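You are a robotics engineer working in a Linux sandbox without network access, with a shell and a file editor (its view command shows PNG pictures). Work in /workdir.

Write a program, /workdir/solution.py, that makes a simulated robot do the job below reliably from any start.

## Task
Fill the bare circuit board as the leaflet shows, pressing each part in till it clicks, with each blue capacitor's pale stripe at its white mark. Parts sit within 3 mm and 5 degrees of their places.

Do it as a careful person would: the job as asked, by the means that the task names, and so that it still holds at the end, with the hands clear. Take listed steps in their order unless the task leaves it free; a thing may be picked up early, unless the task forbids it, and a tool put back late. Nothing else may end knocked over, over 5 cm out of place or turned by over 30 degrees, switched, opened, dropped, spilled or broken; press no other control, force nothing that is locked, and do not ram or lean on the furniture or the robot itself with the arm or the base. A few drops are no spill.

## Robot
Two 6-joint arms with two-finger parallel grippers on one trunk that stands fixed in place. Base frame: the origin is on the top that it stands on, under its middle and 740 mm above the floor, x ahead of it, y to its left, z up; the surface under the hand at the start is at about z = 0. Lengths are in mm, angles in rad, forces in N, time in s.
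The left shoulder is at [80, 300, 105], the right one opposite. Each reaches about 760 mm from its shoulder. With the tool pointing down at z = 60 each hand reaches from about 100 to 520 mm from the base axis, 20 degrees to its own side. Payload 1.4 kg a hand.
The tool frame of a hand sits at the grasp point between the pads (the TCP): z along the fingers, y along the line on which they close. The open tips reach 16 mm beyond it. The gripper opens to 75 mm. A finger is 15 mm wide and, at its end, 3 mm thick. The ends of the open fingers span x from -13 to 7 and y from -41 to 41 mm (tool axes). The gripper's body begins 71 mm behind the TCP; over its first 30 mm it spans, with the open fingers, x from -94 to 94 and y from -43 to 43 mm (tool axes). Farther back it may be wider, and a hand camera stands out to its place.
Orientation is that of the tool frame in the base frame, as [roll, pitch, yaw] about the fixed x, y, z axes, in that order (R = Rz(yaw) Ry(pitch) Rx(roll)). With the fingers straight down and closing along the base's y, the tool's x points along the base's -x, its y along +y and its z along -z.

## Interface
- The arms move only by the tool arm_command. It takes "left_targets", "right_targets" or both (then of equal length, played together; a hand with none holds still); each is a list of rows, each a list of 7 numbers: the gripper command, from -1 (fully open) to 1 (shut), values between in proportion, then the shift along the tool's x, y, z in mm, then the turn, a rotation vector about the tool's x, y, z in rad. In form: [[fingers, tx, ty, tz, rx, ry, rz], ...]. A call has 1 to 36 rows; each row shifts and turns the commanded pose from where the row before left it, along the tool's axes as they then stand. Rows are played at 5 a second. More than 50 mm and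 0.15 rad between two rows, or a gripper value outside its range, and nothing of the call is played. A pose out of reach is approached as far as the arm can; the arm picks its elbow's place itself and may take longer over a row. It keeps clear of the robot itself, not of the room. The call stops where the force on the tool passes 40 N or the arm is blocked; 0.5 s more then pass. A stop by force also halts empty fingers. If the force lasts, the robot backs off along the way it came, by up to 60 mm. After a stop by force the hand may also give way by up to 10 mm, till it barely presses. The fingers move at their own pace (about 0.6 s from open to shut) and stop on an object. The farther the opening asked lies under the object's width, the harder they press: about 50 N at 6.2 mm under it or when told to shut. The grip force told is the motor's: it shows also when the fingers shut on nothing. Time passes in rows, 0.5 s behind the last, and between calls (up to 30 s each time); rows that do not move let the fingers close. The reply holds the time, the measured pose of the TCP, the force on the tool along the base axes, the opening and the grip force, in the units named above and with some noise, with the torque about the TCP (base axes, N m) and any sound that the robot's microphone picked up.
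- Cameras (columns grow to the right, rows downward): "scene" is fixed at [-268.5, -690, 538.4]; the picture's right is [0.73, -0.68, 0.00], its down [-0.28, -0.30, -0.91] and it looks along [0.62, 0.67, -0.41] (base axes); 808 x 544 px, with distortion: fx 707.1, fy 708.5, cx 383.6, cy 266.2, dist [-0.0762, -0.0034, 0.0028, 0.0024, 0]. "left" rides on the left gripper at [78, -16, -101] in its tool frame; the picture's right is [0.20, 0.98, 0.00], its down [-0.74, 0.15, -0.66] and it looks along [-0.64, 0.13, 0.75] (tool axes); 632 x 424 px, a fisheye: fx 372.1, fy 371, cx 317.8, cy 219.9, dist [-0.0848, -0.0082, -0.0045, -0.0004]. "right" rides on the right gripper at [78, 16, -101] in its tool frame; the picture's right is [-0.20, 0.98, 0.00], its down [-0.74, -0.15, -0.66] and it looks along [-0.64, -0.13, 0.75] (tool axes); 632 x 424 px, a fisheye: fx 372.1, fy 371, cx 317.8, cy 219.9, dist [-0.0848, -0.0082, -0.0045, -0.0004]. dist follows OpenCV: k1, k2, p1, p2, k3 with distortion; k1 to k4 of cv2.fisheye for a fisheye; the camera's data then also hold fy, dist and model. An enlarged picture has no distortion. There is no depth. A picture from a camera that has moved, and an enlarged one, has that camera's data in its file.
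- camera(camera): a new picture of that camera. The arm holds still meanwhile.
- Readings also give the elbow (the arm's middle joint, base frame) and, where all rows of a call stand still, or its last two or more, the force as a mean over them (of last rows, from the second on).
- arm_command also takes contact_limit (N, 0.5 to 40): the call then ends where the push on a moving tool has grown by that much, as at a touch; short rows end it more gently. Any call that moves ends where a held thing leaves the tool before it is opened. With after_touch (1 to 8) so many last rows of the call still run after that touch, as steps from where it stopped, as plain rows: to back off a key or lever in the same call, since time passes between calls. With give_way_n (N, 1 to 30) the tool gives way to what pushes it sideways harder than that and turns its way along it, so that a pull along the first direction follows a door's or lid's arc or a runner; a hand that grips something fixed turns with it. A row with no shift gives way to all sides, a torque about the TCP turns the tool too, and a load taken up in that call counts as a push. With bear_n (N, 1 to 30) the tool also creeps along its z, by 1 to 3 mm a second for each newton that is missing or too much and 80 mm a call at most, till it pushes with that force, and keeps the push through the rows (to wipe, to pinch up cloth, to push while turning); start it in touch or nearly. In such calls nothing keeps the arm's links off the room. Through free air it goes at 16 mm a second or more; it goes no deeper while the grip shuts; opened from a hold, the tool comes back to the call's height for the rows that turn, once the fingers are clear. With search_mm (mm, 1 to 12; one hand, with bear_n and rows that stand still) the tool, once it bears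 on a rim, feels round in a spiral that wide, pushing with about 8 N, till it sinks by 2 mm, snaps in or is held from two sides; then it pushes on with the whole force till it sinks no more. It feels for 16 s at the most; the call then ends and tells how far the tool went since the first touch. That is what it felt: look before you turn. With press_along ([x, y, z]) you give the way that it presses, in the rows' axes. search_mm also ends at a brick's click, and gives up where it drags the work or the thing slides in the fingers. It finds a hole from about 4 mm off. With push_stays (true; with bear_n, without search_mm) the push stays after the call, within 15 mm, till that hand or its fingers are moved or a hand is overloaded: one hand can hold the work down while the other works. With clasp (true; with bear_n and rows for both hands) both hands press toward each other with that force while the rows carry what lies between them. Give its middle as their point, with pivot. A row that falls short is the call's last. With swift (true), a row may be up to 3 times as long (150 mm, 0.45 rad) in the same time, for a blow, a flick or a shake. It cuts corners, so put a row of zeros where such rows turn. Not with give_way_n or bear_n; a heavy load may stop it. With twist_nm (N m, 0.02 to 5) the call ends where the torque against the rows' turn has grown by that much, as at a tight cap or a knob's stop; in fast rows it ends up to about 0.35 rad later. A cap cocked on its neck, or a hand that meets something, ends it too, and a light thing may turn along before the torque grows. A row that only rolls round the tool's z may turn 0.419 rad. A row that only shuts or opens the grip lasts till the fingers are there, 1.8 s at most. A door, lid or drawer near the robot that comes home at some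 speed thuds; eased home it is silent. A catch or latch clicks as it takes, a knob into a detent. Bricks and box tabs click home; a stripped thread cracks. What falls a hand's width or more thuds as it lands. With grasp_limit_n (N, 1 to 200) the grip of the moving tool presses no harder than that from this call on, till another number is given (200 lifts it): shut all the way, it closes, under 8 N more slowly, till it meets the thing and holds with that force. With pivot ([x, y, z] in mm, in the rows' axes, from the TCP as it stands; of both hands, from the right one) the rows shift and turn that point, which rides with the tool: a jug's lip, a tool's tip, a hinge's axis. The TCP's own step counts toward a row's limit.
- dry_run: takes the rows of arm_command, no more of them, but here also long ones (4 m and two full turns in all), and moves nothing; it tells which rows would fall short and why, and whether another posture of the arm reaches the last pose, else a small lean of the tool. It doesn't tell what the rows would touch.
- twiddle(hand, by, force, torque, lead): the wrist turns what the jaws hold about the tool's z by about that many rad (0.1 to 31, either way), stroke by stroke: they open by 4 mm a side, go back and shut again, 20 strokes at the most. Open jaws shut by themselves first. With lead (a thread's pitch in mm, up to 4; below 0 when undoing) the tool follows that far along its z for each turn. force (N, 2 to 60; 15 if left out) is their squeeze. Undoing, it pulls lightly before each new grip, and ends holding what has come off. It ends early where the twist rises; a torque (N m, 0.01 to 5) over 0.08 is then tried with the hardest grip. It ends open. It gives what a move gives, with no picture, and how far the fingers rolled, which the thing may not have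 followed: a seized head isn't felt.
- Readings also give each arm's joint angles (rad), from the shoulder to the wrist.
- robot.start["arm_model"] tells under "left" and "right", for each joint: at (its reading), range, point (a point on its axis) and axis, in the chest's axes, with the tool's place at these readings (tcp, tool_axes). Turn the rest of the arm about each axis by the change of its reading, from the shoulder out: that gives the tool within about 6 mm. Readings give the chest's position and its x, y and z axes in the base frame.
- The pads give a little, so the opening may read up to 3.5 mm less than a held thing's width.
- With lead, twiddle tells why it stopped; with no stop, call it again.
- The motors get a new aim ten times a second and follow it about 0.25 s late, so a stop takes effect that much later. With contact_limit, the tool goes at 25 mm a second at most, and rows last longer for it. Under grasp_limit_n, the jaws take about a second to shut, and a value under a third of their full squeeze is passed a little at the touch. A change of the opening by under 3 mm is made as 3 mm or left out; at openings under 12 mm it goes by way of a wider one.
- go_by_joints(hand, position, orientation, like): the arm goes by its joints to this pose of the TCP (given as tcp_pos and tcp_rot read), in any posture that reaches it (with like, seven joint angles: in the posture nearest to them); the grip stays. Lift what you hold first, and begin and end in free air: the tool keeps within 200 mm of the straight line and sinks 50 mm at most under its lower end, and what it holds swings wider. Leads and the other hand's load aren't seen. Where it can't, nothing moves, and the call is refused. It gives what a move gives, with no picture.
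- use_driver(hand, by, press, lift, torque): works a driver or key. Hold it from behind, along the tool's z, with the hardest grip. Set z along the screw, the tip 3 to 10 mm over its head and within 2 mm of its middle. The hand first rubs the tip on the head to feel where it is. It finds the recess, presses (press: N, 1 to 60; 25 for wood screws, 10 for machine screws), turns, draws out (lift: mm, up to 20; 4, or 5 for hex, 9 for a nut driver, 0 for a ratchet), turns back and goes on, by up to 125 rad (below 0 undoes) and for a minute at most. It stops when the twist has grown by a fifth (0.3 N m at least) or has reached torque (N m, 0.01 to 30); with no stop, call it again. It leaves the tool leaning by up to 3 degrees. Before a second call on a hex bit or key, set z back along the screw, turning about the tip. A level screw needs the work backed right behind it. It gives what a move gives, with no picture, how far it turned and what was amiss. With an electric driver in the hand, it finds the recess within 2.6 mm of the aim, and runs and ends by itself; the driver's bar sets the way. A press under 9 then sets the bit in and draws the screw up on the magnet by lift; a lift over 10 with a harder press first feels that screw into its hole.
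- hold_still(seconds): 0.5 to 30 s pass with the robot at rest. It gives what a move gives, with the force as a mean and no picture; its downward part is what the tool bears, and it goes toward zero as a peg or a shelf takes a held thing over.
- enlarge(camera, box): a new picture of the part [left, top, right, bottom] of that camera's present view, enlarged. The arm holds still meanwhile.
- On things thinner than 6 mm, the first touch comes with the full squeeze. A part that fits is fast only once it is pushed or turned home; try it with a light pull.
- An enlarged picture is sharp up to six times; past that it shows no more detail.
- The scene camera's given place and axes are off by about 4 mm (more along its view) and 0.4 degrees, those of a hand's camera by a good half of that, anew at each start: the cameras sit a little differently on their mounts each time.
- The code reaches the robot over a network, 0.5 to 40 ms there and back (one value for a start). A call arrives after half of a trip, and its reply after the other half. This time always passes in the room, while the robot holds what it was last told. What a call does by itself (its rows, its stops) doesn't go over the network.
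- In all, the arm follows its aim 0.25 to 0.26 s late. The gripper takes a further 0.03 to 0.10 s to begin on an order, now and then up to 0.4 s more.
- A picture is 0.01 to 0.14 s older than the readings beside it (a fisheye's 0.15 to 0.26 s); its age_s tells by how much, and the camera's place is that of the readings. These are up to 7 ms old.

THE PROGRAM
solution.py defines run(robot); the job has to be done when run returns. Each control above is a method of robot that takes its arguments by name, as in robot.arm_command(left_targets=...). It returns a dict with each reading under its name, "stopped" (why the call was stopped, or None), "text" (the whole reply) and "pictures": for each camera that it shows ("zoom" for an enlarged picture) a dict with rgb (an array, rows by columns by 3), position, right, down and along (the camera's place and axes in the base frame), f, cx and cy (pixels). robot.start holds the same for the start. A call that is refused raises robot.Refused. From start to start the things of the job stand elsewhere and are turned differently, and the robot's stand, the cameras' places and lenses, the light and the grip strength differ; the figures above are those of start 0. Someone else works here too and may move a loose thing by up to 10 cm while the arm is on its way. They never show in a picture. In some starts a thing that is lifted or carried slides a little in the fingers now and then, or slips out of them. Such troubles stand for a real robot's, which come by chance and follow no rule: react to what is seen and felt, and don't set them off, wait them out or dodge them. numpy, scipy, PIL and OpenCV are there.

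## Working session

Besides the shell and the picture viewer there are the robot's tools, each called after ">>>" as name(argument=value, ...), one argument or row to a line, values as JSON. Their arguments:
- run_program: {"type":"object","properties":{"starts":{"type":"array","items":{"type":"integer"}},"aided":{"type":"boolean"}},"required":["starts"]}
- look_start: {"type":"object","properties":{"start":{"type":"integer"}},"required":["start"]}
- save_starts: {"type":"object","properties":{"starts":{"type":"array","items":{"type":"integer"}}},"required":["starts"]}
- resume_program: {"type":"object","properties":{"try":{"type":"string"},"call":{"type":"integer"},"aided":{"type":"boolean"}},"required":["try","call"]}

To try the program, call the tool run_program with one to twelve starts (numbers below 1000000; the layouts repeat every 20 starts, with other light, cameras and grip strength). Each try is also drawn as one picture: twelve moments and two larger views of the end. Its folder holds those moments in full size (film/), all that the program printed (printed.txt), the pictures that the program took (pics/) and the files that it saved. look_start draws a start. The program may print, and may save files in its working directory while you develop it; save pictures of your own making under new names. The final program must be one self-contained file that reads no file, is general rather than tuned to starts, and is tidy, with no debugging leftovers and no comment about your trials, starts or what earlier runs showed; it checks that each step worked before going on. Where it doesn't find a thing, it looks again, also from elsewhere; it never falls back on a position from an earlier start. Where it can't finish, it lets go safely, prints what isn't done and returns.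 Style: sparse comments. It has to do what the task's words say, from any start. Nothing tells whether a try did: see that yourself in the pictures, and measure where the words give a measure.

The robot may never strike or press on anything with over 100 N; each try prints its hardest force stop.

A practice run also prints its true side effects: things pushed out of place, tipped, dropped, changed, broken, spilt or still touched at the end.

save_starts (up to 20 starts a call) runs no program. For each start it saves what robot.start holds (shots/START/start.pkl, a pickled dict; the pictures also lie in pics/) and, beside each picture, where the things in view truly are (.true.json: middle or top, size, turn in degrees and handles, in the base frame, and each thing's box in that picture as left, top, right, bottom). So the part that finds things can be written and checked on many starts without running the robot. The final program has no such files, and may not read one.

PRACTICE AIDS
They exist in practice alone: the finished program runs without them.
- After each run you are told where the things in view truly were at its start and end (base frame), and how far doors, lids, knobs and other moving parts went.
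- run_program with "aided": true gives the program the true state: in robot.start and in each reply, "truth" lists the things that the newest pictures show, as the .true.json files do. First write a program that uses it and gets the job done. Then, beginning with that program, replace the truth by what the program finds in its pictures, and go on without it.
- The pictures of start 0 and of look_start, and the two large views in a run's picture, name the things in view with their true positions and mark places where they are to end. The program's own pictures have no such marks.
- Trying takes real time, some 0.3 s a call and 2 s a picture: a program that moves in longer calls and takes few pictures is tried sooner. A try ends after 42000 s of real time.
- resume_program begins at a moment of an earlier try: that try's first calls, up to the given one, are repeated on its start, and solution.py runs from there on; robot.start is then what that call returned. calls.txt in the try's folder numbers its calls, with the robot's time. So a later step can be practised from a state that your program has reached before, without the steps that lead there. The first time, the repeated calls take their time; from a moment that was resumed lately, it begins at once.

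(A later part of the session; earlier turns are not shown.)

```bash
cd /workdir && cat src/a_math.py src/b_world.py
```

```text
"""Fill the circuit board: find each part, turn it upright between the two hands, and press it home.

The world frame is the board's: x away from the robot, y to its left, z up from the mat; lengths in mm.
"""
import contextlib
import functools
import itertools

import cv2
import numpy as np
from scipy import ndimage
from scipy.optimize import least_squares
from scipy.spatial import ConvexHull
from scipy.spatial.transform import Rotation

X, Y, Z = range(3)
UP = np.array([0., 0., 1.])
RANDOM = np.random.default_rng(0)


# ---------------------------------------------------------------- poses

def pose(rotation=np.eye(3), position=(0, 0, 0)):
    rotation, position = np.asarray(rotation, float), np.asarray(position, float)
    out = np.zeros(np.broadcast_shapes(rotation.shape[:-2], position.shape[:-1]) + (4, 4))
    out[..., :3, :3], out[..., :3, 3], out[..., 3, 3] = rotation, position, 1
    return out


def shift(x=0, y=0, z=0):
    return pose(position=np.stack(np.broadcast_arrays(x, y, z), -1))


def turn(axis, angle):
    out = np.broadcast_to(np.eye(4), np.shape(angle) + (4, 4)).copy()
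    i, j, c, s = (axis + 1) % 3, (axis + 2) % 3, np.cos(angle), np.sin(angle)
    out[..., i, i], out[..., i, j], out[..., j, i], out[..., j, j] = c, -s, s, c
    return out


def inv(T):
    back = np.swapaxes(T[..., :3, :3], -1, -2)
    return pose(back, -(back @ T[..., :3, 3:])[..., 0])


def exp6(v):
    v = np.array(v, float)
    return pose(Rotation.from_rotvec(v[..., 3:].reshape(-1, 3)).as_matrix().reshape(v.shape[:-1] + (3, 3)), v[..., :3])


def log6(T):
    spin = Rotation.from_matrix(T[..., :3, :3].reshape(-1, 3, 3)).as_rotvec()
    return np.concatenate([T[..., :3, 3], spin.reshape(T.shape[:-2] + (3,))], -1)


def about(point, twist):
    """The world motion that shifts and turns about a point."""
    return pose(position=point) @ exp6(twist) @ pose(position=-np.asarray(point))


def twist_at(point, motion):
    return log6(pose(position=-np.asarray(point)) @ motion @ pose(position=point))


def apply(T, points):
    points = np.asarray(points)
    if points.ndim == 1:
        return T[..., :3, :3] @ points + T[..., :3, 3]
    return points @ np.swapaxes(T[..., :3, :3], -1, -2) + T[..., None, :3, 3]


def norm(v):
    return np.sqrt(np.einsum('...i,...i', v, v))


def unit(v):
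    v = np.asarray(v, float)
    return v / (norm(v)[..., None] + 1e-12)


def angle_between(A, B):
    return np.arccos(np.clip(((A[..., :3, :3] * B[..., :3, :3]).sum((-1, -2)) - 1) / 2, -1, 1))


def grid(*axes):
    return np.stack(np.meshgrid(*axes, indexing='ij'), -1).reshape(-1, len(axes))


# ---------------------------------------------------------------- shapes

class Solid:
    """A convex piece of one colour; outlined is how much its edges count in a picture."""

    def __init__(self, corners, paint, outlined=1.):
        corners = np.asarray(corners, float)
        hull = ConvexHull(corners)
        first = (np.abs(hull.equations[:, None] - hull.equations).max(2) < 1e-4).argmax(1)
        self.planes = hull.equations[np.unique(first)].astype(np.float32)
        self.corners, self.paint, self.outlined = corners[hull.vertices], paint, outlined
        self.low, self.high = corners.min(0), corners.max(0)
        self.centre = (self.low + self.high) / 2
        self.radius = norm(self.corners - self.centre).max()
        self.triangles = [(corners[t], e[:3]) for t, e in zip(hull.simplices, hull.equations)]
        self.edges = [(*corners[np.delete(hull.simplices[i], k)], hull.equations[i, :3], hull.equations[j, :3])
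                      for i, row in enumerate(hull.neighbors) for k, j in enumerate(row) if first[i] < first[j]]

    def distance(self, points):
        return (self.planes[:, :3] @ points.T + self.planes[:, 3:]).max(0)


def box(xs, ys, zs, paint, outlined=1.):
    return Solid(grid(*[(-s / 2, s / 2) if np.isscalar(s) else s for s in (xs, ys, zs)]), paint, outlined)


def circle(radius, z=0, x=0, y=0, sides=32):
    a = np.arange(sides) * 2 * np.pi / sides
    return np.stack([x + radius * np.cos(a), y + radius * np.sin(a), z + 0 * a], 1)


def rectangle(length, width, z=0, x=0, y=0):
    return np.array([(x + i * length / 2, y + j * width / 2, z) for i, j in ((1, 1), (-1, 1), (-1, -1), (1, -1))])


def lathe(profile, paint, T=np.eye(4), sides=32, outlined=1.):
    return Solid(apply(T, np.concatenate([circle(r, z, sides=sides) for r, z in profile])), paint, outlined)


def outline(loop, normal=UP, bright=0):
    """Printed edges round an anticlockwise loop; bright is above 0 where the inside is the lighter."""
    return [(a, b, np.array(normal, float), bright) for a, b in zip(loop, np.roll(loop, -1, 0))]


class Body:
    """Solids and printed edges, sampled for matching with pictures and for collision checks."""

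    def __init__(self, solids, marks=(), step=2.5, repaint=None):
        self.solids = solids
        self.corners = np.concatenate([s.corners for s in solids])
        self.centre = (self.corners.min(0) + self.corners.max(0)) / 2
        self.radius = norm(self.corners - self.centre).max()
        self.marks, self.step, self.repaint = marks, step, repaint
        self._edges = self._skin = None

    def buried(self, points, depth):
        return np.min([s.distance(points) for s in self.solids], 0) < -depth

    @property
    def edges(self):
        """Rows of point, direction, the two faces' normals, length, sharpness and polarity."""
        if self._edges is None:
            lines = [(*e, e[2] @ e[3] < .7, 0, s.outlined) for s in self.solids if s.outlined for e in s.edges]
            lines += [(a, b, n, n, True, bright, 1) for a, b, n, bright in self.marks]
            rows = []
            for a, b, n1, n2, sharp, bright, weight in lines:
                length = norm(b - a)
                count = int(np.clip(np.round(length / self.step), 1, 40))
                rows += [np.r_[a + (b - a) * (k + .5) / count, (b - a) / length, n1, n2,
                               weight * min(length / count, 1.5 * self.step), sharp, bright] for k in range(count)]
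            rows = np.array(rows)
            self._edges = rows[~self.buried(rows[:, :3], .05)]
        return self._edges

    @property
    def skin(self):
        """Surface points with their normals, areas and paints."""
        if self._skin is None:
            faces = [(t, n, s.paint) for s in self.solids for t, n in s.triangles]
            corners = np.array([f[0] for f in faces])
            ends = np.cumsum(norm(np.cross(corners[:, 1] - corners[:, 0], corners[:, 2] - corners[:, 0])) / 2)
            k = np.arange(int(np.clip(ends[-1] / 5, 250, 700)))
            which = np.searchsorted(ends, (k + .5) / len(k) * ends[-1])
            a, b = np.sqrt(k * .7548777 % 1)[:, None], (k * .5698403 % 1)[:, None]
            points = (1 - a) * corners[which, 0] + a * (1 - b) * corners[which, 1] + a * b * corners[which, 2]
            normals = np.array([faces[i][1] for i in which])
            paints = np.array([faces[i][2] for i in which], object)
            if self.repaint:
                self.repaint(points, paints)
            keep = ~self.buried(points + .2 * normals, 0)
            self._skin = points[keep], normals[keep], ends[-1] / len(k), paints[keep]
        return self._skin


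def cast(scene, origin, rays):
    """Distance along each unit ray to the first solid of the scene, that solid's paint, and its body's index."""
    rays = rays.astype(np.float32)
    depth, paint, owner = np.full(len(rays), 1e4, np.float32), np.zeros(len(rays), int), np.full(len(rays), -1)

    def towards(directions, offset, radius):
        return directions @ offset.astype(np.float32) > (np.sqrt(offset @ offset - radius ** 2)
                                                         if offset @ offset > radius ** 2 else -1e9)

    for index, (body, T) in enumerate(scene):
        near = np.flatnonzero(towards(rays, apply(T, body.centre) - origin, body.radius))
        if not len(near):
            continue
        start, local = apply(inv(T), origin), rays[near] @ T[:3, :3].astype(np.float32)
        for solid in body.solids:
            some = np.flatnonzero(towards(local, solid.centre - start, solid.radius))
            height = (solid.planes[:, :3] @ start + solid.planes[:, 3]).astype(np.float32)
            if not len(some) or height.max() <= 0:
                continue
            rate = solid.planes[:, :3] @ local[some].T
            front = height > 0
            enter = (height[front, None] / np.maximum(-rate[front], 1e-9)).max(0)
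            leave = (-height[~front, None] / np.maximum(rate[~front], 1e-9)).min(0)
            hit = (enter < leave) & (enter < depth[near[some]])
            where = near[some[hit]]
            depth[where], paint[where], owner[where] = enter[hit], PAINTS.index(solid.paint), index
    return depth, paint, owner


def in_sight(scene, origin, points, slack=.4):
    return cast(scene, origin, unit(points - origin))[0] > norm(points - origin) - slack


def clearance(scene, points, radii=0., most=10.):
    """Least gap between the scene and each set of balls (..., n, 3), up to a limit."""
    shape = points.shape[:-1]
    flat = points.reshape(-1, 3).astype(np.float32)
    radii = np.broadcast_to(np.float32(radii), shape).ravel()
    gap = np.full(len(flat), most, np.float32)
    for body, T in scene:
        corners = apply(T, body.corners)
        near = np.flatnonzero(flat[:, Z] - radii < corners[:, Z].max() + most)
        for axis in (X, Y):
            value, reach = flat[near, axis], radii[near] + most
            near = near[(value > corners[:, axis].min() - reach) & (value < corners[:, axis].max() + reach)]
        if not len(near):
            continue
        local, reach = apply(inv(T).astype(np.float32), flat[near]), radii[near] + most
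        columns = np.ascontiguousarray(local.T)
        low, high = columns.min(1) - reach.max(), columns.max(1) + reach.max()
        for solid in body.solids:
            if (solid.low > high).any() or (solid.high < low).any():
                continue
            middle, half = np.float32(solid.centre)[:, None], np.float32(solid.high - solid.low)[:, None] / 2
            some = np.flatnonzero((np.abs(columns - middle) - half).max(0) < reach)
            if len(some):
                where = near[some]
                gap[where] = np.minimum(gap[where], solid.distance(local[some]) - radii[where])
    return gap.reshape(shape).min(-1)


# ---------------------------------------------------------------- the kit

PAINTS = ['other', 'mat', 'pallet', 'navy', 'board', 'robot', 'brass',
          'white', 'metal', 'red', 'yellow', 'black', 'coil', 'blue', 'stripe', 'grey', 'print']
PALLET_TOP, BOARD_TOP, PIN = 15., 34., 5.5


class Kind:
    """A sort of part. Its frame has z up from the board, x across its thickness and y along its width."""

    def __init__(self, name, size, solids, pins=(), marks=(), repaint=None):
        self.name, self.size, self.pins = name, np.array(size, float), np.array(pins, float).reshape(-1, 2)
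        legs = [lathe([(.9, 0), (.9, 2 - PIN), (.25, -PIN)], 'metal', shift(x, y), 8, 1.6) for x, y in pins]
        self.body = Body(solids + legs, marks, repaint=repaint)
        self.bulk = Body(solids)
        self.middle = np.array([0, 0, size[Z] / 2])
        self.points = np.concatenate([self.bulk.skin[0][::4], self.bulk.edges[::2, :3], np.c_[self.pins, -PIN + 0 * self.pins[:, 0]]])
        self.paints = sorted(set(self.body.skin[3]) - {'other', 'grey', 'print'})


def block(name, size, paint, pins, marks=(), panel=(0, 0), panel_paint='print', bevel=.15):
    def repaint(points, paints):
        paints[(points[:, Z] > size[Z] - .5) & (np.abs(points[:, :2]) < panel).all(1)] = panel_paint

    return Kind(name, size, [box(size[X] - 2 * bevel, size[Y] - 2 * bevel, (bevel, size[Z] - bevel), paint)], pins, marks, repaint)


def header(name, width, paint, pitch):
    return block(name, (10, width, 13), paint, [(0, -pitch / 2), (0, pitch / 2)], outline(rectangle(7.6, width - 2.4, 13)),
                 (3.9, width / 2 - 1.1), 'other', 0)


def paint_capacitor(points, paints):
    x, y, z = points.T
    around = np.degrees(np.arctan2(y, x))
    paints[(np.abs(around) > 160) & (z > .3)] = 'stripe'
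    paints[(np.abs(around + 72) < 45) & (np.abs(z - 30) < 6)] = 'print'
    paints[(np.hypot(x, y) < 11.5) & (z > 49)] = 'grey'


def paint_choke(points, paints):
    paints[np.hypot(points[:, Y], points[:, Z] - 19) < 6] = 'other'


FUSE = Kind('fuse', (10.3, 38, 10),
            [lathe([(r, a), (r, b)], paint, shift(z=5) @ turn(X, np.pi / 2), 20)
             for r, a, b, paint in ((5.15, -19, -10, 'metal'), (4.85, -10, 10, 'white'), (5.15, 10, 19, 'metal'))])
RED = header('red header', 12, 'red', 5)
WHITE = header('white header', 20, 'white', 12)
FILM = block('film capacitor', (11, 26, 20), 'yellow', [(0, -10), (0, 10)], panel=(2, 10.5))
RELAY = block('relay', (27, 32, 20), 'black', [(8, 11), (-8, 11), (0, -11)],
              outline(rectangle(24, 1.8, 19.9, y=14), bright=.9), (8, 13))
RESISTOR = block('resistor', (10, 14, 25), 'white', [(0, -3.5), (0, 3.5)], panel=(3.8, 4.2))
RECTIFIER = Kind('rectifier', (15, 30, 32),
                 [box((-7.2, -2.3), 29.8, (0, 21), 'black'), box((-2.3, 1.5), 30, (0, 32), 'metal')]
                 + [box((1.5, 7.5), (y - .75, y + .75), (0, 32), 'metal', .4) for y in np.linspace(-14.25, 14.25, 6)],
                 [(4.5, 0), (-4.5, 11), (-4.5, -11)])
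CHOKE = Kind('choke', (22, 34, 35),
             [box(21.8, 33.8, (.1, 2.9), 'black'),
              lathe([(10.5 + 6 * np.cos(a), 6.5 * np.sin(a)) for a in np.linspace(-1.5, 1.5, 6)], 'coil',
                    shift(z=19) @ turn(Y, np.pi / 2), 16, .25)],
             [(0, -13), (0, 13)], repaint=paint_choke)
CAPACITOR = Kind('capacitor', (32, 32, 50), [lathe([(16, .2), (16, 49), (15.65, 49.65), (15, 50)], 'blue')], [(-5, 0), (5, 0)],
                 [(np.array([-15.1, y, 24.5 - 4.4 * y]), np.array([-15.1, y, 24.5 + 4.4 * y]), unit([-15.1, y, 0]), 5.5)
                  for y in (-5.5, 5.5)] + outline(circle(11.5, 50)), paint_capacitor)

CAPACITOR_ROW = (63, 21, -21, -63)
LEAFLET = [(FUSE, -46, -12), (RED, -46, -84), (WHITE, -46, 78), (FILM, -4, 22), (FILM, -4, -18), (RELAY, -4, 68),
           (RESISTOR, -46, 50), (RESISTOR, -46, 26), (RECTIFIER, -44.5, -56), (CHOKE, -4, -64),
           *[(CAPACITOR, 41, y) for y in CAPACITOR_ROW]]
KINDS = list(dict.fromkeys(kind for kind, _, _ in LEAFLET))
NESTS = ([(85, y, 31.5, 21.5) for y in (160, 230, -160, -230)] + [(-10, y, 13.5, 33.5) for y in (235, -235)]
         + [(-10, 160, 25.5, 33.5), (-10, -160, 13.5, 39.5), (-110, 255, 13.5, 20.5), (-110, 205, 13.5, 20.5),
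            (-110, 150, 13.5, 25.5), (-110, -150, 13.5, 18.5), (-110, -215, 21.5, 33.5)])


def silkscreen():
    """Loops of the board's print from the outermost inwards, each with its light band's half width (below 0: outside it)."""
    loops = []
    for kind, x, y in LEAFLET[1:]:
        for grow, bright in ((1, .35), (.3, -.35)):
            loops.append((circle(16 + grow, BOARD_TOP, x, y) if kind is CAPACITOR else
                          rectangle(*kind.size[:2] + 2 * grow, BOARD_TOP, x, y), bright))
        for px, py in kind.pins:
            loops += [(circle(r, BOARD_TOP, x + px, y + py, 10), bright) for r, bright in ((2.3, .55), (1.2, -.55))]
    return loops + [(rectangle(9, 12, BOARD_TOP, 24, y), 4.5) for y in CAPACITOR_ROW]


def fixture():
    solids = []
    for i, j in grid((1, -1), (1, -1)):
        solids += [box((65.5 * i, 73.5 * i), (73 * j, 103.5 * j), (PALLET_TOP, 37), 'navy'),
                   box((43 * i, 65.5 * i), (95.5 * j, 103.5 * j), (PALLET_TOP, 37), 'navy')]
    for i in (1, -1):
        solids += [box((66 * i, 72 * i), 12, (PALLET_TOP, 39), 'navy'), box(12, (96.5 * i, 102.5 * i), (PALLET_TOP, 39), 'navy')]
    return solids


BOARD = Body([box(130, 190, (BOARD_TOP - 3, BOARD_TOP), 'board')] + fixture(),
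             [mark for loop, bright in silkscreen() for mark in outline(loop, UP, bright)], 4)
CLIPS = Body([box((-52.5, -39.5), (y - 4.5, y + 4.5), (BOARD_TOP, 45), 'brass', 0) for y in (-27.5, 3.5)])
PALLET = Body([box((-190, 370), 600, (0, PALLET_TOP), 'pallet')], step=4)
BLOCKS = Body([box((x - a / 2, x + a / 2), (y - b / 2, y + b / 2), (PALLET_TOP + .7, 23), 'navy') for x, y, a, b in NESTS]
              + [box((-117.5, -102.5), (y - 4, y + 4), (PALLET_TOP, 28), 'navy', 0) for y in (-257, -287)], step=4)
TENT = Body([Solid([(x, y, z) for x, z in ((164.5, 15), (261, 280), (360, 15)) for y in (-210, 210)], 'other', 0)])
MAT = Body([box(2400, 2400, (-20, 0), 'mat', 0)])
FURNITURE = [(body, np.eye(4)) for body in (PALLET, MAT, BOARD, CLIPS, BLOCKS, TENT)]
GROUND = FURNITURE[:2]


# ---------------------------------------------------------------- the robot's build

SIDE = {'left': 1, 'right': -1}
LOW = np.array([-2.58, -1.535, .035, -1.535, -1.535, -2.059])
HIGH = np.array([2.58, 2.059, 3.054, 1.535, 1.535, 2.059])
WRIST_TO_TCP = np.array([44, 0, 166.3])
FLIP = turn(Y, np.pi)
TIP = 16.
FINGER_SECTIONS = [(TIP, -7.5, 3), (-14, -32, 6.5), (-36, -50, 13.5), (-56, -99, 22), (-71, -99, 22)]


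def link_frames(q):
    """Shoulder, upper arm, forearm, wrist and tool frames, from the arm's foot."""
    q = np.moveaxis(q, -1, 0)
    shoulder = turn(Z, q[0]) @ shift(20)
    upper = shoulder @ turn(Y, q[1])
    fore = upper @ shift(z=264) @ turn(Y, q[2] - np.pi / 2)
    wrist = fore @ shift(245, 0, 60) @ turn(Y, q[3] - np.pi / 2)
    tool = wrist @ shift(z=-74) @ turn(X, q[4]) @ turn(Z, q[5]) @ FLIP @ shift(*WRIST_TO_TCP)
    return shoulder, upper, fore, wrist, tool


def forward(q):
    return link_frames(q)[-1]


def backward(T):
    """Joint angles for tool poses given from the arm's foot; nan where out of reach."""
    x, y, z = np.moveaxis(apply(T, -WRIST_TO_TCP), -1, 0)
    swing = np.arctan2(y, x)
    M = turn(Z, -swing) @ T @ FLIP
    pitch = np.arctan2(M[..., 0, 2], M[..., 2, 2])
    r, z = np.hypot(x, y) - 20 + 74 * np.sin(pitch), z + 74 * np.cos(pitch)
    span = np.hypot(r, z)
    cosine = (264 ** 2 + span ** 2 - 245 ** 2 - 60 ** 2) / (2 * 264 * span)
    lift = np.arctan2(r, z) - np.arccos(np.where(np.abs(cosine) < 1, cosine, np.nan))
    fore = np.arctan2(264 * np.cos(lift) - z, r - 264 * np.sin(lift)) + np.arctan2(60, 245)
    return np.stack([swing, lift, fore - lift + np.pi / 2, pitch - fore + np.pi / 2,
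                     np.arcsin(np.clip(-M[..., 1, 2], -1, 1)), np.arctan2(M[..., 1, 0], M[..., 1, 1])], -1)


def jacobian(q, point=np.zeros(3)):
    """Motion of a point of the tool, and the tool's turn, for each joint."""
    T = forward(q)
    return twist_at(apply(T, point), forward(q + 1e-5 * np.eye(6)) @ inv(T)).T / 1e-5


def slack(q):
    return np.nan_to_num(np.minimum(q - LOW, HIGH - q).min(-1), nan=-9)


def finger_section(z):
    zs, backs, thicknesses = np.array(FINGER_SECTIONS)[::-1].T
    return np.interp(z, zs, backs), np.interp(z, zs, thicknesses)


def finger_points():
    points = []
    for z, step in ((16, 2.5), (14, 20), (12, 6), (10, 20), (7.5, 6), (5, 30), (2, 7), (-2, 30), (-7, 8), (-14, 9), (-24, 12), (-36, 16),
                    (-46, 20), (-56, 25)):
        back, thickness = finger_section(z)
        points += [(x, y, z) for x in np.linspace(back, 6.5, int((6.5 - back) / step) + 2) for y in (0, thickness)]
    return np.array(points)


FINGER = Body([Solid([(x, y, z) for z, back, thickness in pair for x in (back, 6.5) for y in (0, thickness)], 'robot')
               for pair in zip(FINGER_SECTIONS, FINGER_SECTIONS[1:])])
FINGERS = {1: FINGER, -1: Body([Solid(s.corners * [1, -1, 1], 'robot') for s in FINGER.solids])}
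FINGER_POINTS = finger_points()
RAILS = Body([box((-99, 8), 98, (-92, -70), 'robot')])
LINKS = [Body([box(84, 84, (-105, 45), 'robot')]), Body([box(80, 84, (0, 305), 'robot')]),
         Body([box((-42, 285), 76, (0, 100), 'robot')]), Body([box((-42, 78), 76, (-108, 40), 'robot')])]
LINK_BALLS = [np.zeros((0, 3)), grid([0], [0], [80, 140, 200, 264]), grid([0, 60, 120, 180, 245], [0], [55]),
              grid([0, 40], [0], [-74, -30])]


def palm(camera):
    """The gripper's body with its camera, as solids and as balls."""
    lens = camera[:3, 3] - 10 * camera[:3, 2]
    strut = np.linspace((-16, lens[Y] / 2, -122), lens + (0, 0, -8), 7)
    body = Body([*RAILS.solids, lathe([(31, -170), (31, -90)], 'robot', shift(-44), 10),
                 Solid(np.concatenate([grid(*[(-7, 7)] * 3) + end for end in strut[[0, -1]]]), 'robot'),
                 Solid(apply(camera, grid((-17, 17), (-17, 17), (-30, -1))), 'robot')])
    balls = [(*p, 13) for p in grid(np.linspace(-89, -2, 6), np.linspace(-39, 39, 5), [-81])]
    balls += [(-44, 0, z, 34) for z in (-105, -135)] + [(*p, 10) for p in strut] + [(*lens, 25)]
    return body, np.array(balls)
```

```bash
cd /workdir && cat src/e_arm.py
```

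```text
# ---------------------------------------------------------------- the arms

OPEN = 75.
SAG = np.array([0, .8, -.7, 5.5, 6, 0]) * 1e-3
BACKLASH = np.array([2.3, .25, .25, .25, .5, .5]) * 1e-3
STICTION = np.array([3.5, 5, 7, 7, 4, 4]) * 1e-3
ERROR_SPREAD = np.r_[[.04] * 6, [2.5] * 3, [.005] * 3, 150, 150, 4, .01, .01, .2, [5e-4] * 3, 2e-3, 3e-3, 1e-3]
UNMODELLED = np.diag(np.repeat([.35, .0013], 3) ** 2)
ROOM = Body([lathe([(60, 0), (60, 75)], 'other', sides=10), box(60, 60, (0, 700), 'other'),
             box((780, 900), 2000, (0, 900), 'other'), box((0, 900), (580, 900), (0, 220), 'other')])


class Setback(Exception):
    """A step did not work out; the job looks again and goes on from what it then finds."""


class Balked(Setback):
    """The robot would not go on, to keep clear of itself."""


def weight_torques(q):
    upper = q[..., 1]
    fore = upper + q[..., 2] - np.pi / 2
    hand = fore + q[..., 3] - np.pi / 2
    wrist = -(.87 + .88 * np.cos(q[..., 4])) * np.sin(hand)
    elbow = wrist + 5.4 * np.cos(fore) + 1.6 * np.sin(fore)
    return np.stack([0 * upper, elbow + 9.1 * np.sin(upper), elbow, wrist, -.6 * np.sin(q[..., 4]) * np.cos(hand), 0 * upper], -1)


def between(A, B, step=20., swing=.1):
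    """Poses along the straight line from A to B, without A."""
    spin = log6(inv(A) @ B)[3:]
    count = int(max(1, np.ceil(norm(B[:3, 3] - A[:3, 3]) / step), np.ceil(norm(spin) / swing)))
    share = np.arange(1, count + 1)[:, None] / count
    poses = A @ exp6(share * np.r_[0, 0, 0, spin])
    poses[:, :3, 3] = A[:3, 3] + share * (B[:3, 3] - A[:3, 3])
    return poses


def densify(path, step=40., swing=.135):
    """Joint positions along a path, without its start, close enough together to be rows."""
    if slack(np.array(path)).min() < -.15:
        raise Setback('an arm cannot go that way')
    out = []
    for a, b in zip(path, path[1:]):
        poses = forward(np.linspace(a, b, 13))
        count = np.ceil(12 * max(norm(np.diff(poses[:, :3, 3], axis=0)).max() / step,
                                 angle_between(poses[1:], poses[:-1]).max() / swing, 1e-3))
        out += list(np.linspace(a, b, int(count) + 1)[1:])
    return np.array(out)


def told_pose(picture):
    return pose(Rotation.from_matrix(np.array([picture[k] for k in ('right', 'down', 'along')]).T).as_matrix(), picture['position'])


def finger_pairs(opening, count=None):
    """Points on both fingers in the tool's frame, for each opening."""
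    points = FINGER_POINTS[:count] + np.multiply.outer(opening, [[0, .5, 0]])
    return np.concatenate([points, points * (1, -1, 1)], -2)


class Arm:
    """One arm: its readings, its calibration against the board, its moves and its camera."""

    def __init__(self, robot, name):
        self.robot, self.name, self.side, self.other = robot, name, SIDE[name], None
        self.foot = pose(position=np.array(robot.start['chest position']) + (60, 300 * self.side, 0))
        self.base = shift(-380) @ self.foot
        self.errors, self.doubt, self.sightings = np.zeros(24), np.diag(ERROR_SPREAD ** 2), []
        self.motors = self.q = None
        self.note(robot.start)
        self.aim, self.command, self.adrift = self.q, forward(self.q), False
        self.opening, self.load, self.clicks = OPEN, None, 0
        self.home = np.array([.12 * self.side, -.05, 1.45, 1., 0, 0])
        picture = robot.start['pictures'][name]
        self.mount = inv(self.foot @ forward(self.q)) @ told_pose(picture)
        self.palm, self.palm_balls = palm(self.mount)
        self.wide, self.gain = View(picture), np.ones(3)

    def note(self, reply):
        j = self.joints = reply[self.name + '_joint angles']
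        q = np.array([-self.side * j[0], j[1], j[3], j[4], self.side * (j[5] - np.pi / 2), self.side * j[6]])
        miss = reply[self.name + '_tcp_pos'] - (self.foot @ forward(q))[:3, 3]
        self.turn_motors(q + np.linalg.pinv(jacobian(q)[:3]) @ miss)
        self.width, self.force = reply[self.name + '_width'], np.array(reply[self.name + '_contact_force'])

    def turn_motors(self, motors):
        """The links trail the motors by their backlash."""
        self.motors, self.q = motors, motors if self.q is None else np.clip(self.q, motors - BACKLASH, motors + BACKLASH)

    @property
    def parked(self):
        return np.abs(self.aim - self.home).max() < .02

    # -- where things truly are

    def true_joints(self, q, errors):
        torques = weight_torques(q)
        return q + errors[..., :6] + (SAG + errors[..., 18:]) * torques + 1.3e-3 * np.tanh(10 * torques) * (0, 0, 0, 1, 1, 0)

    @property
    def stand(self):
        return self.base @ exp6(self.errors[12:18])

    def tool_at(self, q):
        return self.stand @ forward(self.true_joints(q, self.errors))

    @property
    def tool(self):
        return self.tool_at(self.q)

    def lens(self, errors=None):
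        errors = self.errors if errors is None else errors
        return pose(position=errors[..., 6:9]) @ self.mount @ exp6(errors[..., 6:12] * [0, 0, 0, 1, 1, 1])

    def joints_for(self, T):
        true = backward(inv(self.stand) @ T)
        q = true - self.errors[:6]
        for _ in range(2):
            q = q + true - self.true_joints(q, self.errors)
        return q

    def camera_slopes(self, q):
        """The camera's poses at these joint readings, and how each calibration error moves them."""
        errors = self.errors + np.vstack([np.zeros(24), np.eye(24) * 1e-5])
        cameras = self.base @ exp6(errors[:, 12:18]) @ forward(self.true_joints(q[:, None], errors)) @ self.lens(errors)
        return cameras[:, 0], np.swapaxes(twist_at(cameras[:, :1, :3, 3], cameras[:, 1:] @ inv(cameras[:, :1])), 1, 2) / 1e-5

    def learn(self, view, information):
        """Fit the joint offsets, the stand and the camera's mount to all the camera poses seen so far."""
        self.sightings.append((view.q, view.T, information @ np.linalg.inv(np.eye(6) + UNMODELLED @ information)))
        q, seen, weights = map(np.array, zip(*self.sightings))
        trust = np.ones(len(q))
        for step in range(4):
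            cameras, slopes = self.camera_slopes(q)
            miss = twist_at(cameras[:, :3, 3], seen @ inv(cameras))
            if step > 1:
                trust = 1 / (1 + np.einsum('ni,nij,nj->n', miss, weights, miss) / 25)
            weighted = np.swapaxes(slopes, 1, 2) @ weights * trust[:, None, None]
            self.doubt = np.linalg.inv((weighted @ slopes).sum(0) + np.diag(ERROR_SPREAD ** -2))
            self.errors = self.errors + self.doubt @ ((weighted @ miss[..., None]).sum(0)[:, 0] - self.errors / ERROR_SPREAD ** 2)

    # -- what the arm takes up

    def hand_bodies(self, T, opening):
        return [(FINGERS[s], T @ shift(y=s * opening / 2)) for s in (1, -1)] + [(self.palm, T)]

    def bodies(self, q=None, opening=None):
        *links, tool = (self.stand @ T for T in link_frames(self.true_joints(self.q if q is None else q, self.errors)))
        links[0] = links[0] @ shift(-20)
        return list(zip(LINKS, links)) + self.hand_bodies(tool, self.width if opening is None else opening)

    def carried(self):
        return [(self.load.kind.body, self.tool @ self.load.grip)] if self.load else []

    def hand_balls(self, opening):
        return np.concatenate([finger_pairs(opening), self.palm_balls[:, :3]]), np.r_[np.zeros(2 * len(FINGER_POINTS)), self.palm_balls[:, 3]]

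    def body_gap(self, q, scene, most=15.):
        """Room that the links have in the scene, and that the hand has from its own arm."""
        frames = link_frames(self.true_joints(q, self.errors))
        balls = np.concatenate([apply(self.stand @ T, points) for T, points in zip(frames, LINK_BALLS)], -2)
        gap = clearance(scene, balls, 52, most)
        points, radii = self.hand_balls(40)
        for body, T in zip(LINKS[:2], (frames[0] @ shift(-20), frames[1])):
            gap = np.minimum(gap, clearance([(body, np.eye(4))], apply(inv(T) @ frames[-1], points[::3]), radii[::3] + 10, most))
        return gap

    def gap(self, q, scene, most=15., as_now=True):
        points, radii = self.hand_balls(max(self.opening, self.width) if as_now else 40)
        if self.load and as_now:
            extra = apply(self.load.grip, self.load.kind.points)
            points, radii = np.concatenate([points, extra]), np.r_[radii, np.zeros(len(extra))]
        return np.minimum(clearance(scene, apply(self.tool_at(q), points), radii, most), self.body_gap(q, scene, most))

    # -- moving

    def play(self, qs, **options):
        """Send joint positions as rows."""
        qs = densify([self.aim, *np.clip(qs, LOW + .002, HIGH - .002)], 46, .142)
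        for at in range(0, len(qs), 36):
            chunk, rows, command = qs[at:at + 36], [], self.command
            for T in forward(chunk):
                # The controller rounds each row, so the next row makes up for it.
                step = log6(inv(command) @ T)
                rows.append([1 - 2 * self.opening / OPEN, *step[:3].round(1).tolist(), *step[3:].round(4).tolist()])
                command = command @ exp6(rows[-1][1:])
            reply = self.robot.arm_command(**{self.name + '_targets': rows}, **options)
            short = 'out of reach' in reply['text']
            for q in chunk[:-1] if not (reply['stopped'] or short) else []:
                self.turn_motors(np.clip(self.motors, q - 2 * STICTION, q + 2 * STICTION))
            self.note(reply)
            self.other.note(reply)
            self.aim, self.command = chunk[-1], command
            self.clicks += any(word in line for line in reply['text'].splitlines() if 'heard' in line for word in ('snap', 'click'))
            if reply['stopped'] or short:
                self.aim, self.command, self.adrift = self.motors, forward(self.motors), True
                raise (Setback(f"the {self.name} arm stopped: {reply['stopped']}") if reply['stopped'] else
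                       Balked(f'the {self.name} arm could not reach'))

    def reset_command(self):
        """After a stop the commanded pose is known only roughly; this sets it outright."""
        T = self.foot @ self.command
        try:
            self.note(self.robot.go_by_joints(hand=self.name, position=T[:3, 3].tolist(), like=list(self.joints),
                                              orientation=Rotation.from_matrix(T[:3, :3]).as_euler('xyz').tolist()))
            self.adrift = False
        except self.robot.Refused:
            pass

    def follow(self, path, step=40.):
        qs = list(densify([self.aim, *path], step))
        last = [self.aim, *qs][-2]
        self.play(qs[:-1] + [.35 * last + .65 * qs[-1], .08 * last + .92 * qs[-1], qs[-1], qs[-1]])

    def glide(self, T, step=8.):
        """Go in a straight line, with the command ahead of each joint by its friction."""
        path = self.joints_for(between(self.tool, T, step))
        if slack(path).min() < -.02:
            raise Setback(f'the {self.name} arm cannot go that way')
        self.follow(path + .8 * STICTION * np.clip((path[-1] - self.q) / .003, -1, 1))

    def away(self, T, move, pivot=np.zeros(3)):
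        """Joint positions from a pose along a straight move; where the wrist runs out, the tool leans about the pivot."""
        pivot, path, least = apply(T, pivot), [], 0
        axis = unit(np.cross(pivot - self.stand[:3, 3], UP))
        leaning = about(pivot, np.outer(np.radians(np.arange(0, 45, 2)), np.r_[0, 0, 0, axis])) @ T
        for step in np.linspace(0, move, int(norm(move) / 9) + 2):
            options = self.joints_for(pose(position=step) @ leaning[least:least + 5])
            good = np.flatnonzero(slack(options) > .02)
            if not len(good):
                break
            path.append(options[good[0]])
            least += good[0]
        return path

    def set_opening(self, opening):
        self.opening = float(np.clip(opening, 0, OPEN))
        self.play([self.aim] * 5)

    def route(self, goal, scene, margin=14.):
        """Joint positions to pass on a free way to the goal, or None."""
        ends = self.gap(np.array([self.q, goal]), scene, margin)

        def free(a, b):
            qs = densify([a, b], 14, .09)
            places = self.tool_at(qs)[:, :3, 3]
            allowed = [gap - 1 + .15 * norm(places - self.tool_at(q)[:3, 3]) for gap, q in zip(ends, (self.q, goal))]
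            return (self.gap(qs, scene, margin) >= np.minimum(np.minimum(*allowed), margin - 1)).all()

        def raised(q):
            T = self.tool_at(q)
            options = [q, *self.joints_for(np.array([shift(z=50) @ T, T @ shift(z=-50)])),
                       q - (0, .15, .05, 0, 0, 0), q - (0, .35, .15, 0, 0, 0), q - (0, .6, .1, 0, 0, 0)]
            return [o for o in options if slack(o) > 0 or o is q]

        def length(path):
            return norm(np.diff([self.q, *path], axis=0) * (1, 1, 1, .5, .4, .3)).sum()

        known = {}

        def passable(path):
            for a, b in zip([self.q, *path], path):
                key = a.tobytes() + b.tobytes()
                if key not in known:
                    known[key] = np.array_equal(a, b) or free(a, b)
                if not known[key]:
                    return False
            return True

        pairs = sorted(([a, b, goal] for a in raised(self.q) for b in raised(goal)), key=length)
        detours = (self.q + goal) / 2 + RANDOM.normal(0, 1, (200, 6)) * (.4, .4, .4, .4, .4, .6) - (0, .3, .1, 0, 0, 0)
        detours = detours[slack(detours) > .05]
        detours = detours[self.gap(detours, scene, margin) >= margin][:12]
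        longer = sorted(([a, via, b, goal] for a, b, _ in pairs for via in detours), key=length)
        return next(filter(passable, pairs + longer), None)

    def travel(self, goal, scene, path=None):
        for berth in (20, 40, 60):
            path = path or self.route(goal, scene) or self.route(goal, scene, 8)
            if path is None:
                break
            try:
                return self.follow([q for q, before in zip(path, [None, *path]) if q is not before and q is not self.q])
            except Balked:
                path = None
                scene = scene + [(body, pose(position=offset) @ T) for body, T in self.other.bodies()[2:]
                                 for offset in berth * np.vstack([np.eye(3), -np.eye(3)])]
        raise Setback(f'the {self.name} arm has no free way')

    def settle(self, T, point=np.zeros(3), within=.7, tries=5):
        """Work against the joints' friction till a point of the tool is where the pose T has it."""
        goal, levers = self.joints_for(T), np.maximum(norm(jacobian(self.q, point)[:3].T), 60)
        for _ in range(tries):
            if norm(apply(self.tool, point) - apply(T, point)) < within and angle_between(self.tool, T) < .015:
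                break
            miss, ahead = goal - self.q, self.aim - self.q
            push = np.sign(miss) * np.maximum(np.sign(miss) * ahead, .6 * STICTION) + .8 * miss
            self.play([self.q + np.where(np.abs(miss) * levers > .5 * within, np.clip(push, -.025, .025), .7 * ahead)] * 2)
        return norm(apply(self.tool, point) - apply(T, point))

    # -- looking

    def outlooks(self, targets, distance, elevation, count=4000):
        """Joint positions that show a target above the fingers, with the direction that each looks from."""
        around, up = RANDOM.uniform(0, 2 * np.pi, count), np.radians(RANDOM.uniform(*elevation, count))
        targets = np.atleast_2d(targets)[RANDOM.integers(len(np.atleast_2d(targets)), size=count)]
        cameras = (pose(position=targets) @ turn(Z, around) @ turn(Y, np.pi / 2 + up) @ shift(z=-RANDOM.uniform(*distance, count))
                   @ turn(Z, RANDOM.uniform(-np.pi, np.pi, count)) @ turn(Y, RANDOM.uniform(-.25, .25, count))
                   @ turn(X, -RANDOM.uniform(.28, .38, count)))
        q = self.joints_for(cameras @ inv(self.lens()))
        keep = slack(q) > .08
        return q[keep], cameras[keep]

    def look(self, point=None, radius=None):
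        """A wide picture, or an enlarged one of a ball."""
        if point is None:
            picture = self.robot.camera(camera=self.name)['pictures'][self.name]
        else:
            local = apply(inv(self.tool @ self.lens()), point)
            centre, half = self.wide.project_local(local), np.clip(self.wide.focus[0] * radius / norm(local), 40, 200)
            centre = np.clip(centre, half / 2, self.wide.size - half / 2)
            bounds = np.r_[np.maximum(centre - half, 0), np.minimum(centre + half, self.wide.size - 1)]
            picture = self.robot.enlarge(camera=self.name, box=[int(v) for v in bounds])['pictures']['zoom']
        self.turn_motors(backward(inv(self.foot) @ told_pose(picture) @ inv(self.mount)))
        view = View(picture, self.tool @ self.lens(), self.hand_bodies(inv(self.lens()), self.width)[:2] + [(RAILS, inv(self.lens()))],
                    self.bodies()[:2] + self.other.bodies())
        slopes = self.camera_slopes(self.q[None])[1][0]
        view.sureness = np.linalg.inv(slopes @ self.doubt @ slopes.T + 2 * UNMODELLED)
        view.name, view.gain, view.q = self.name, self.gain, self.q
        return view
```

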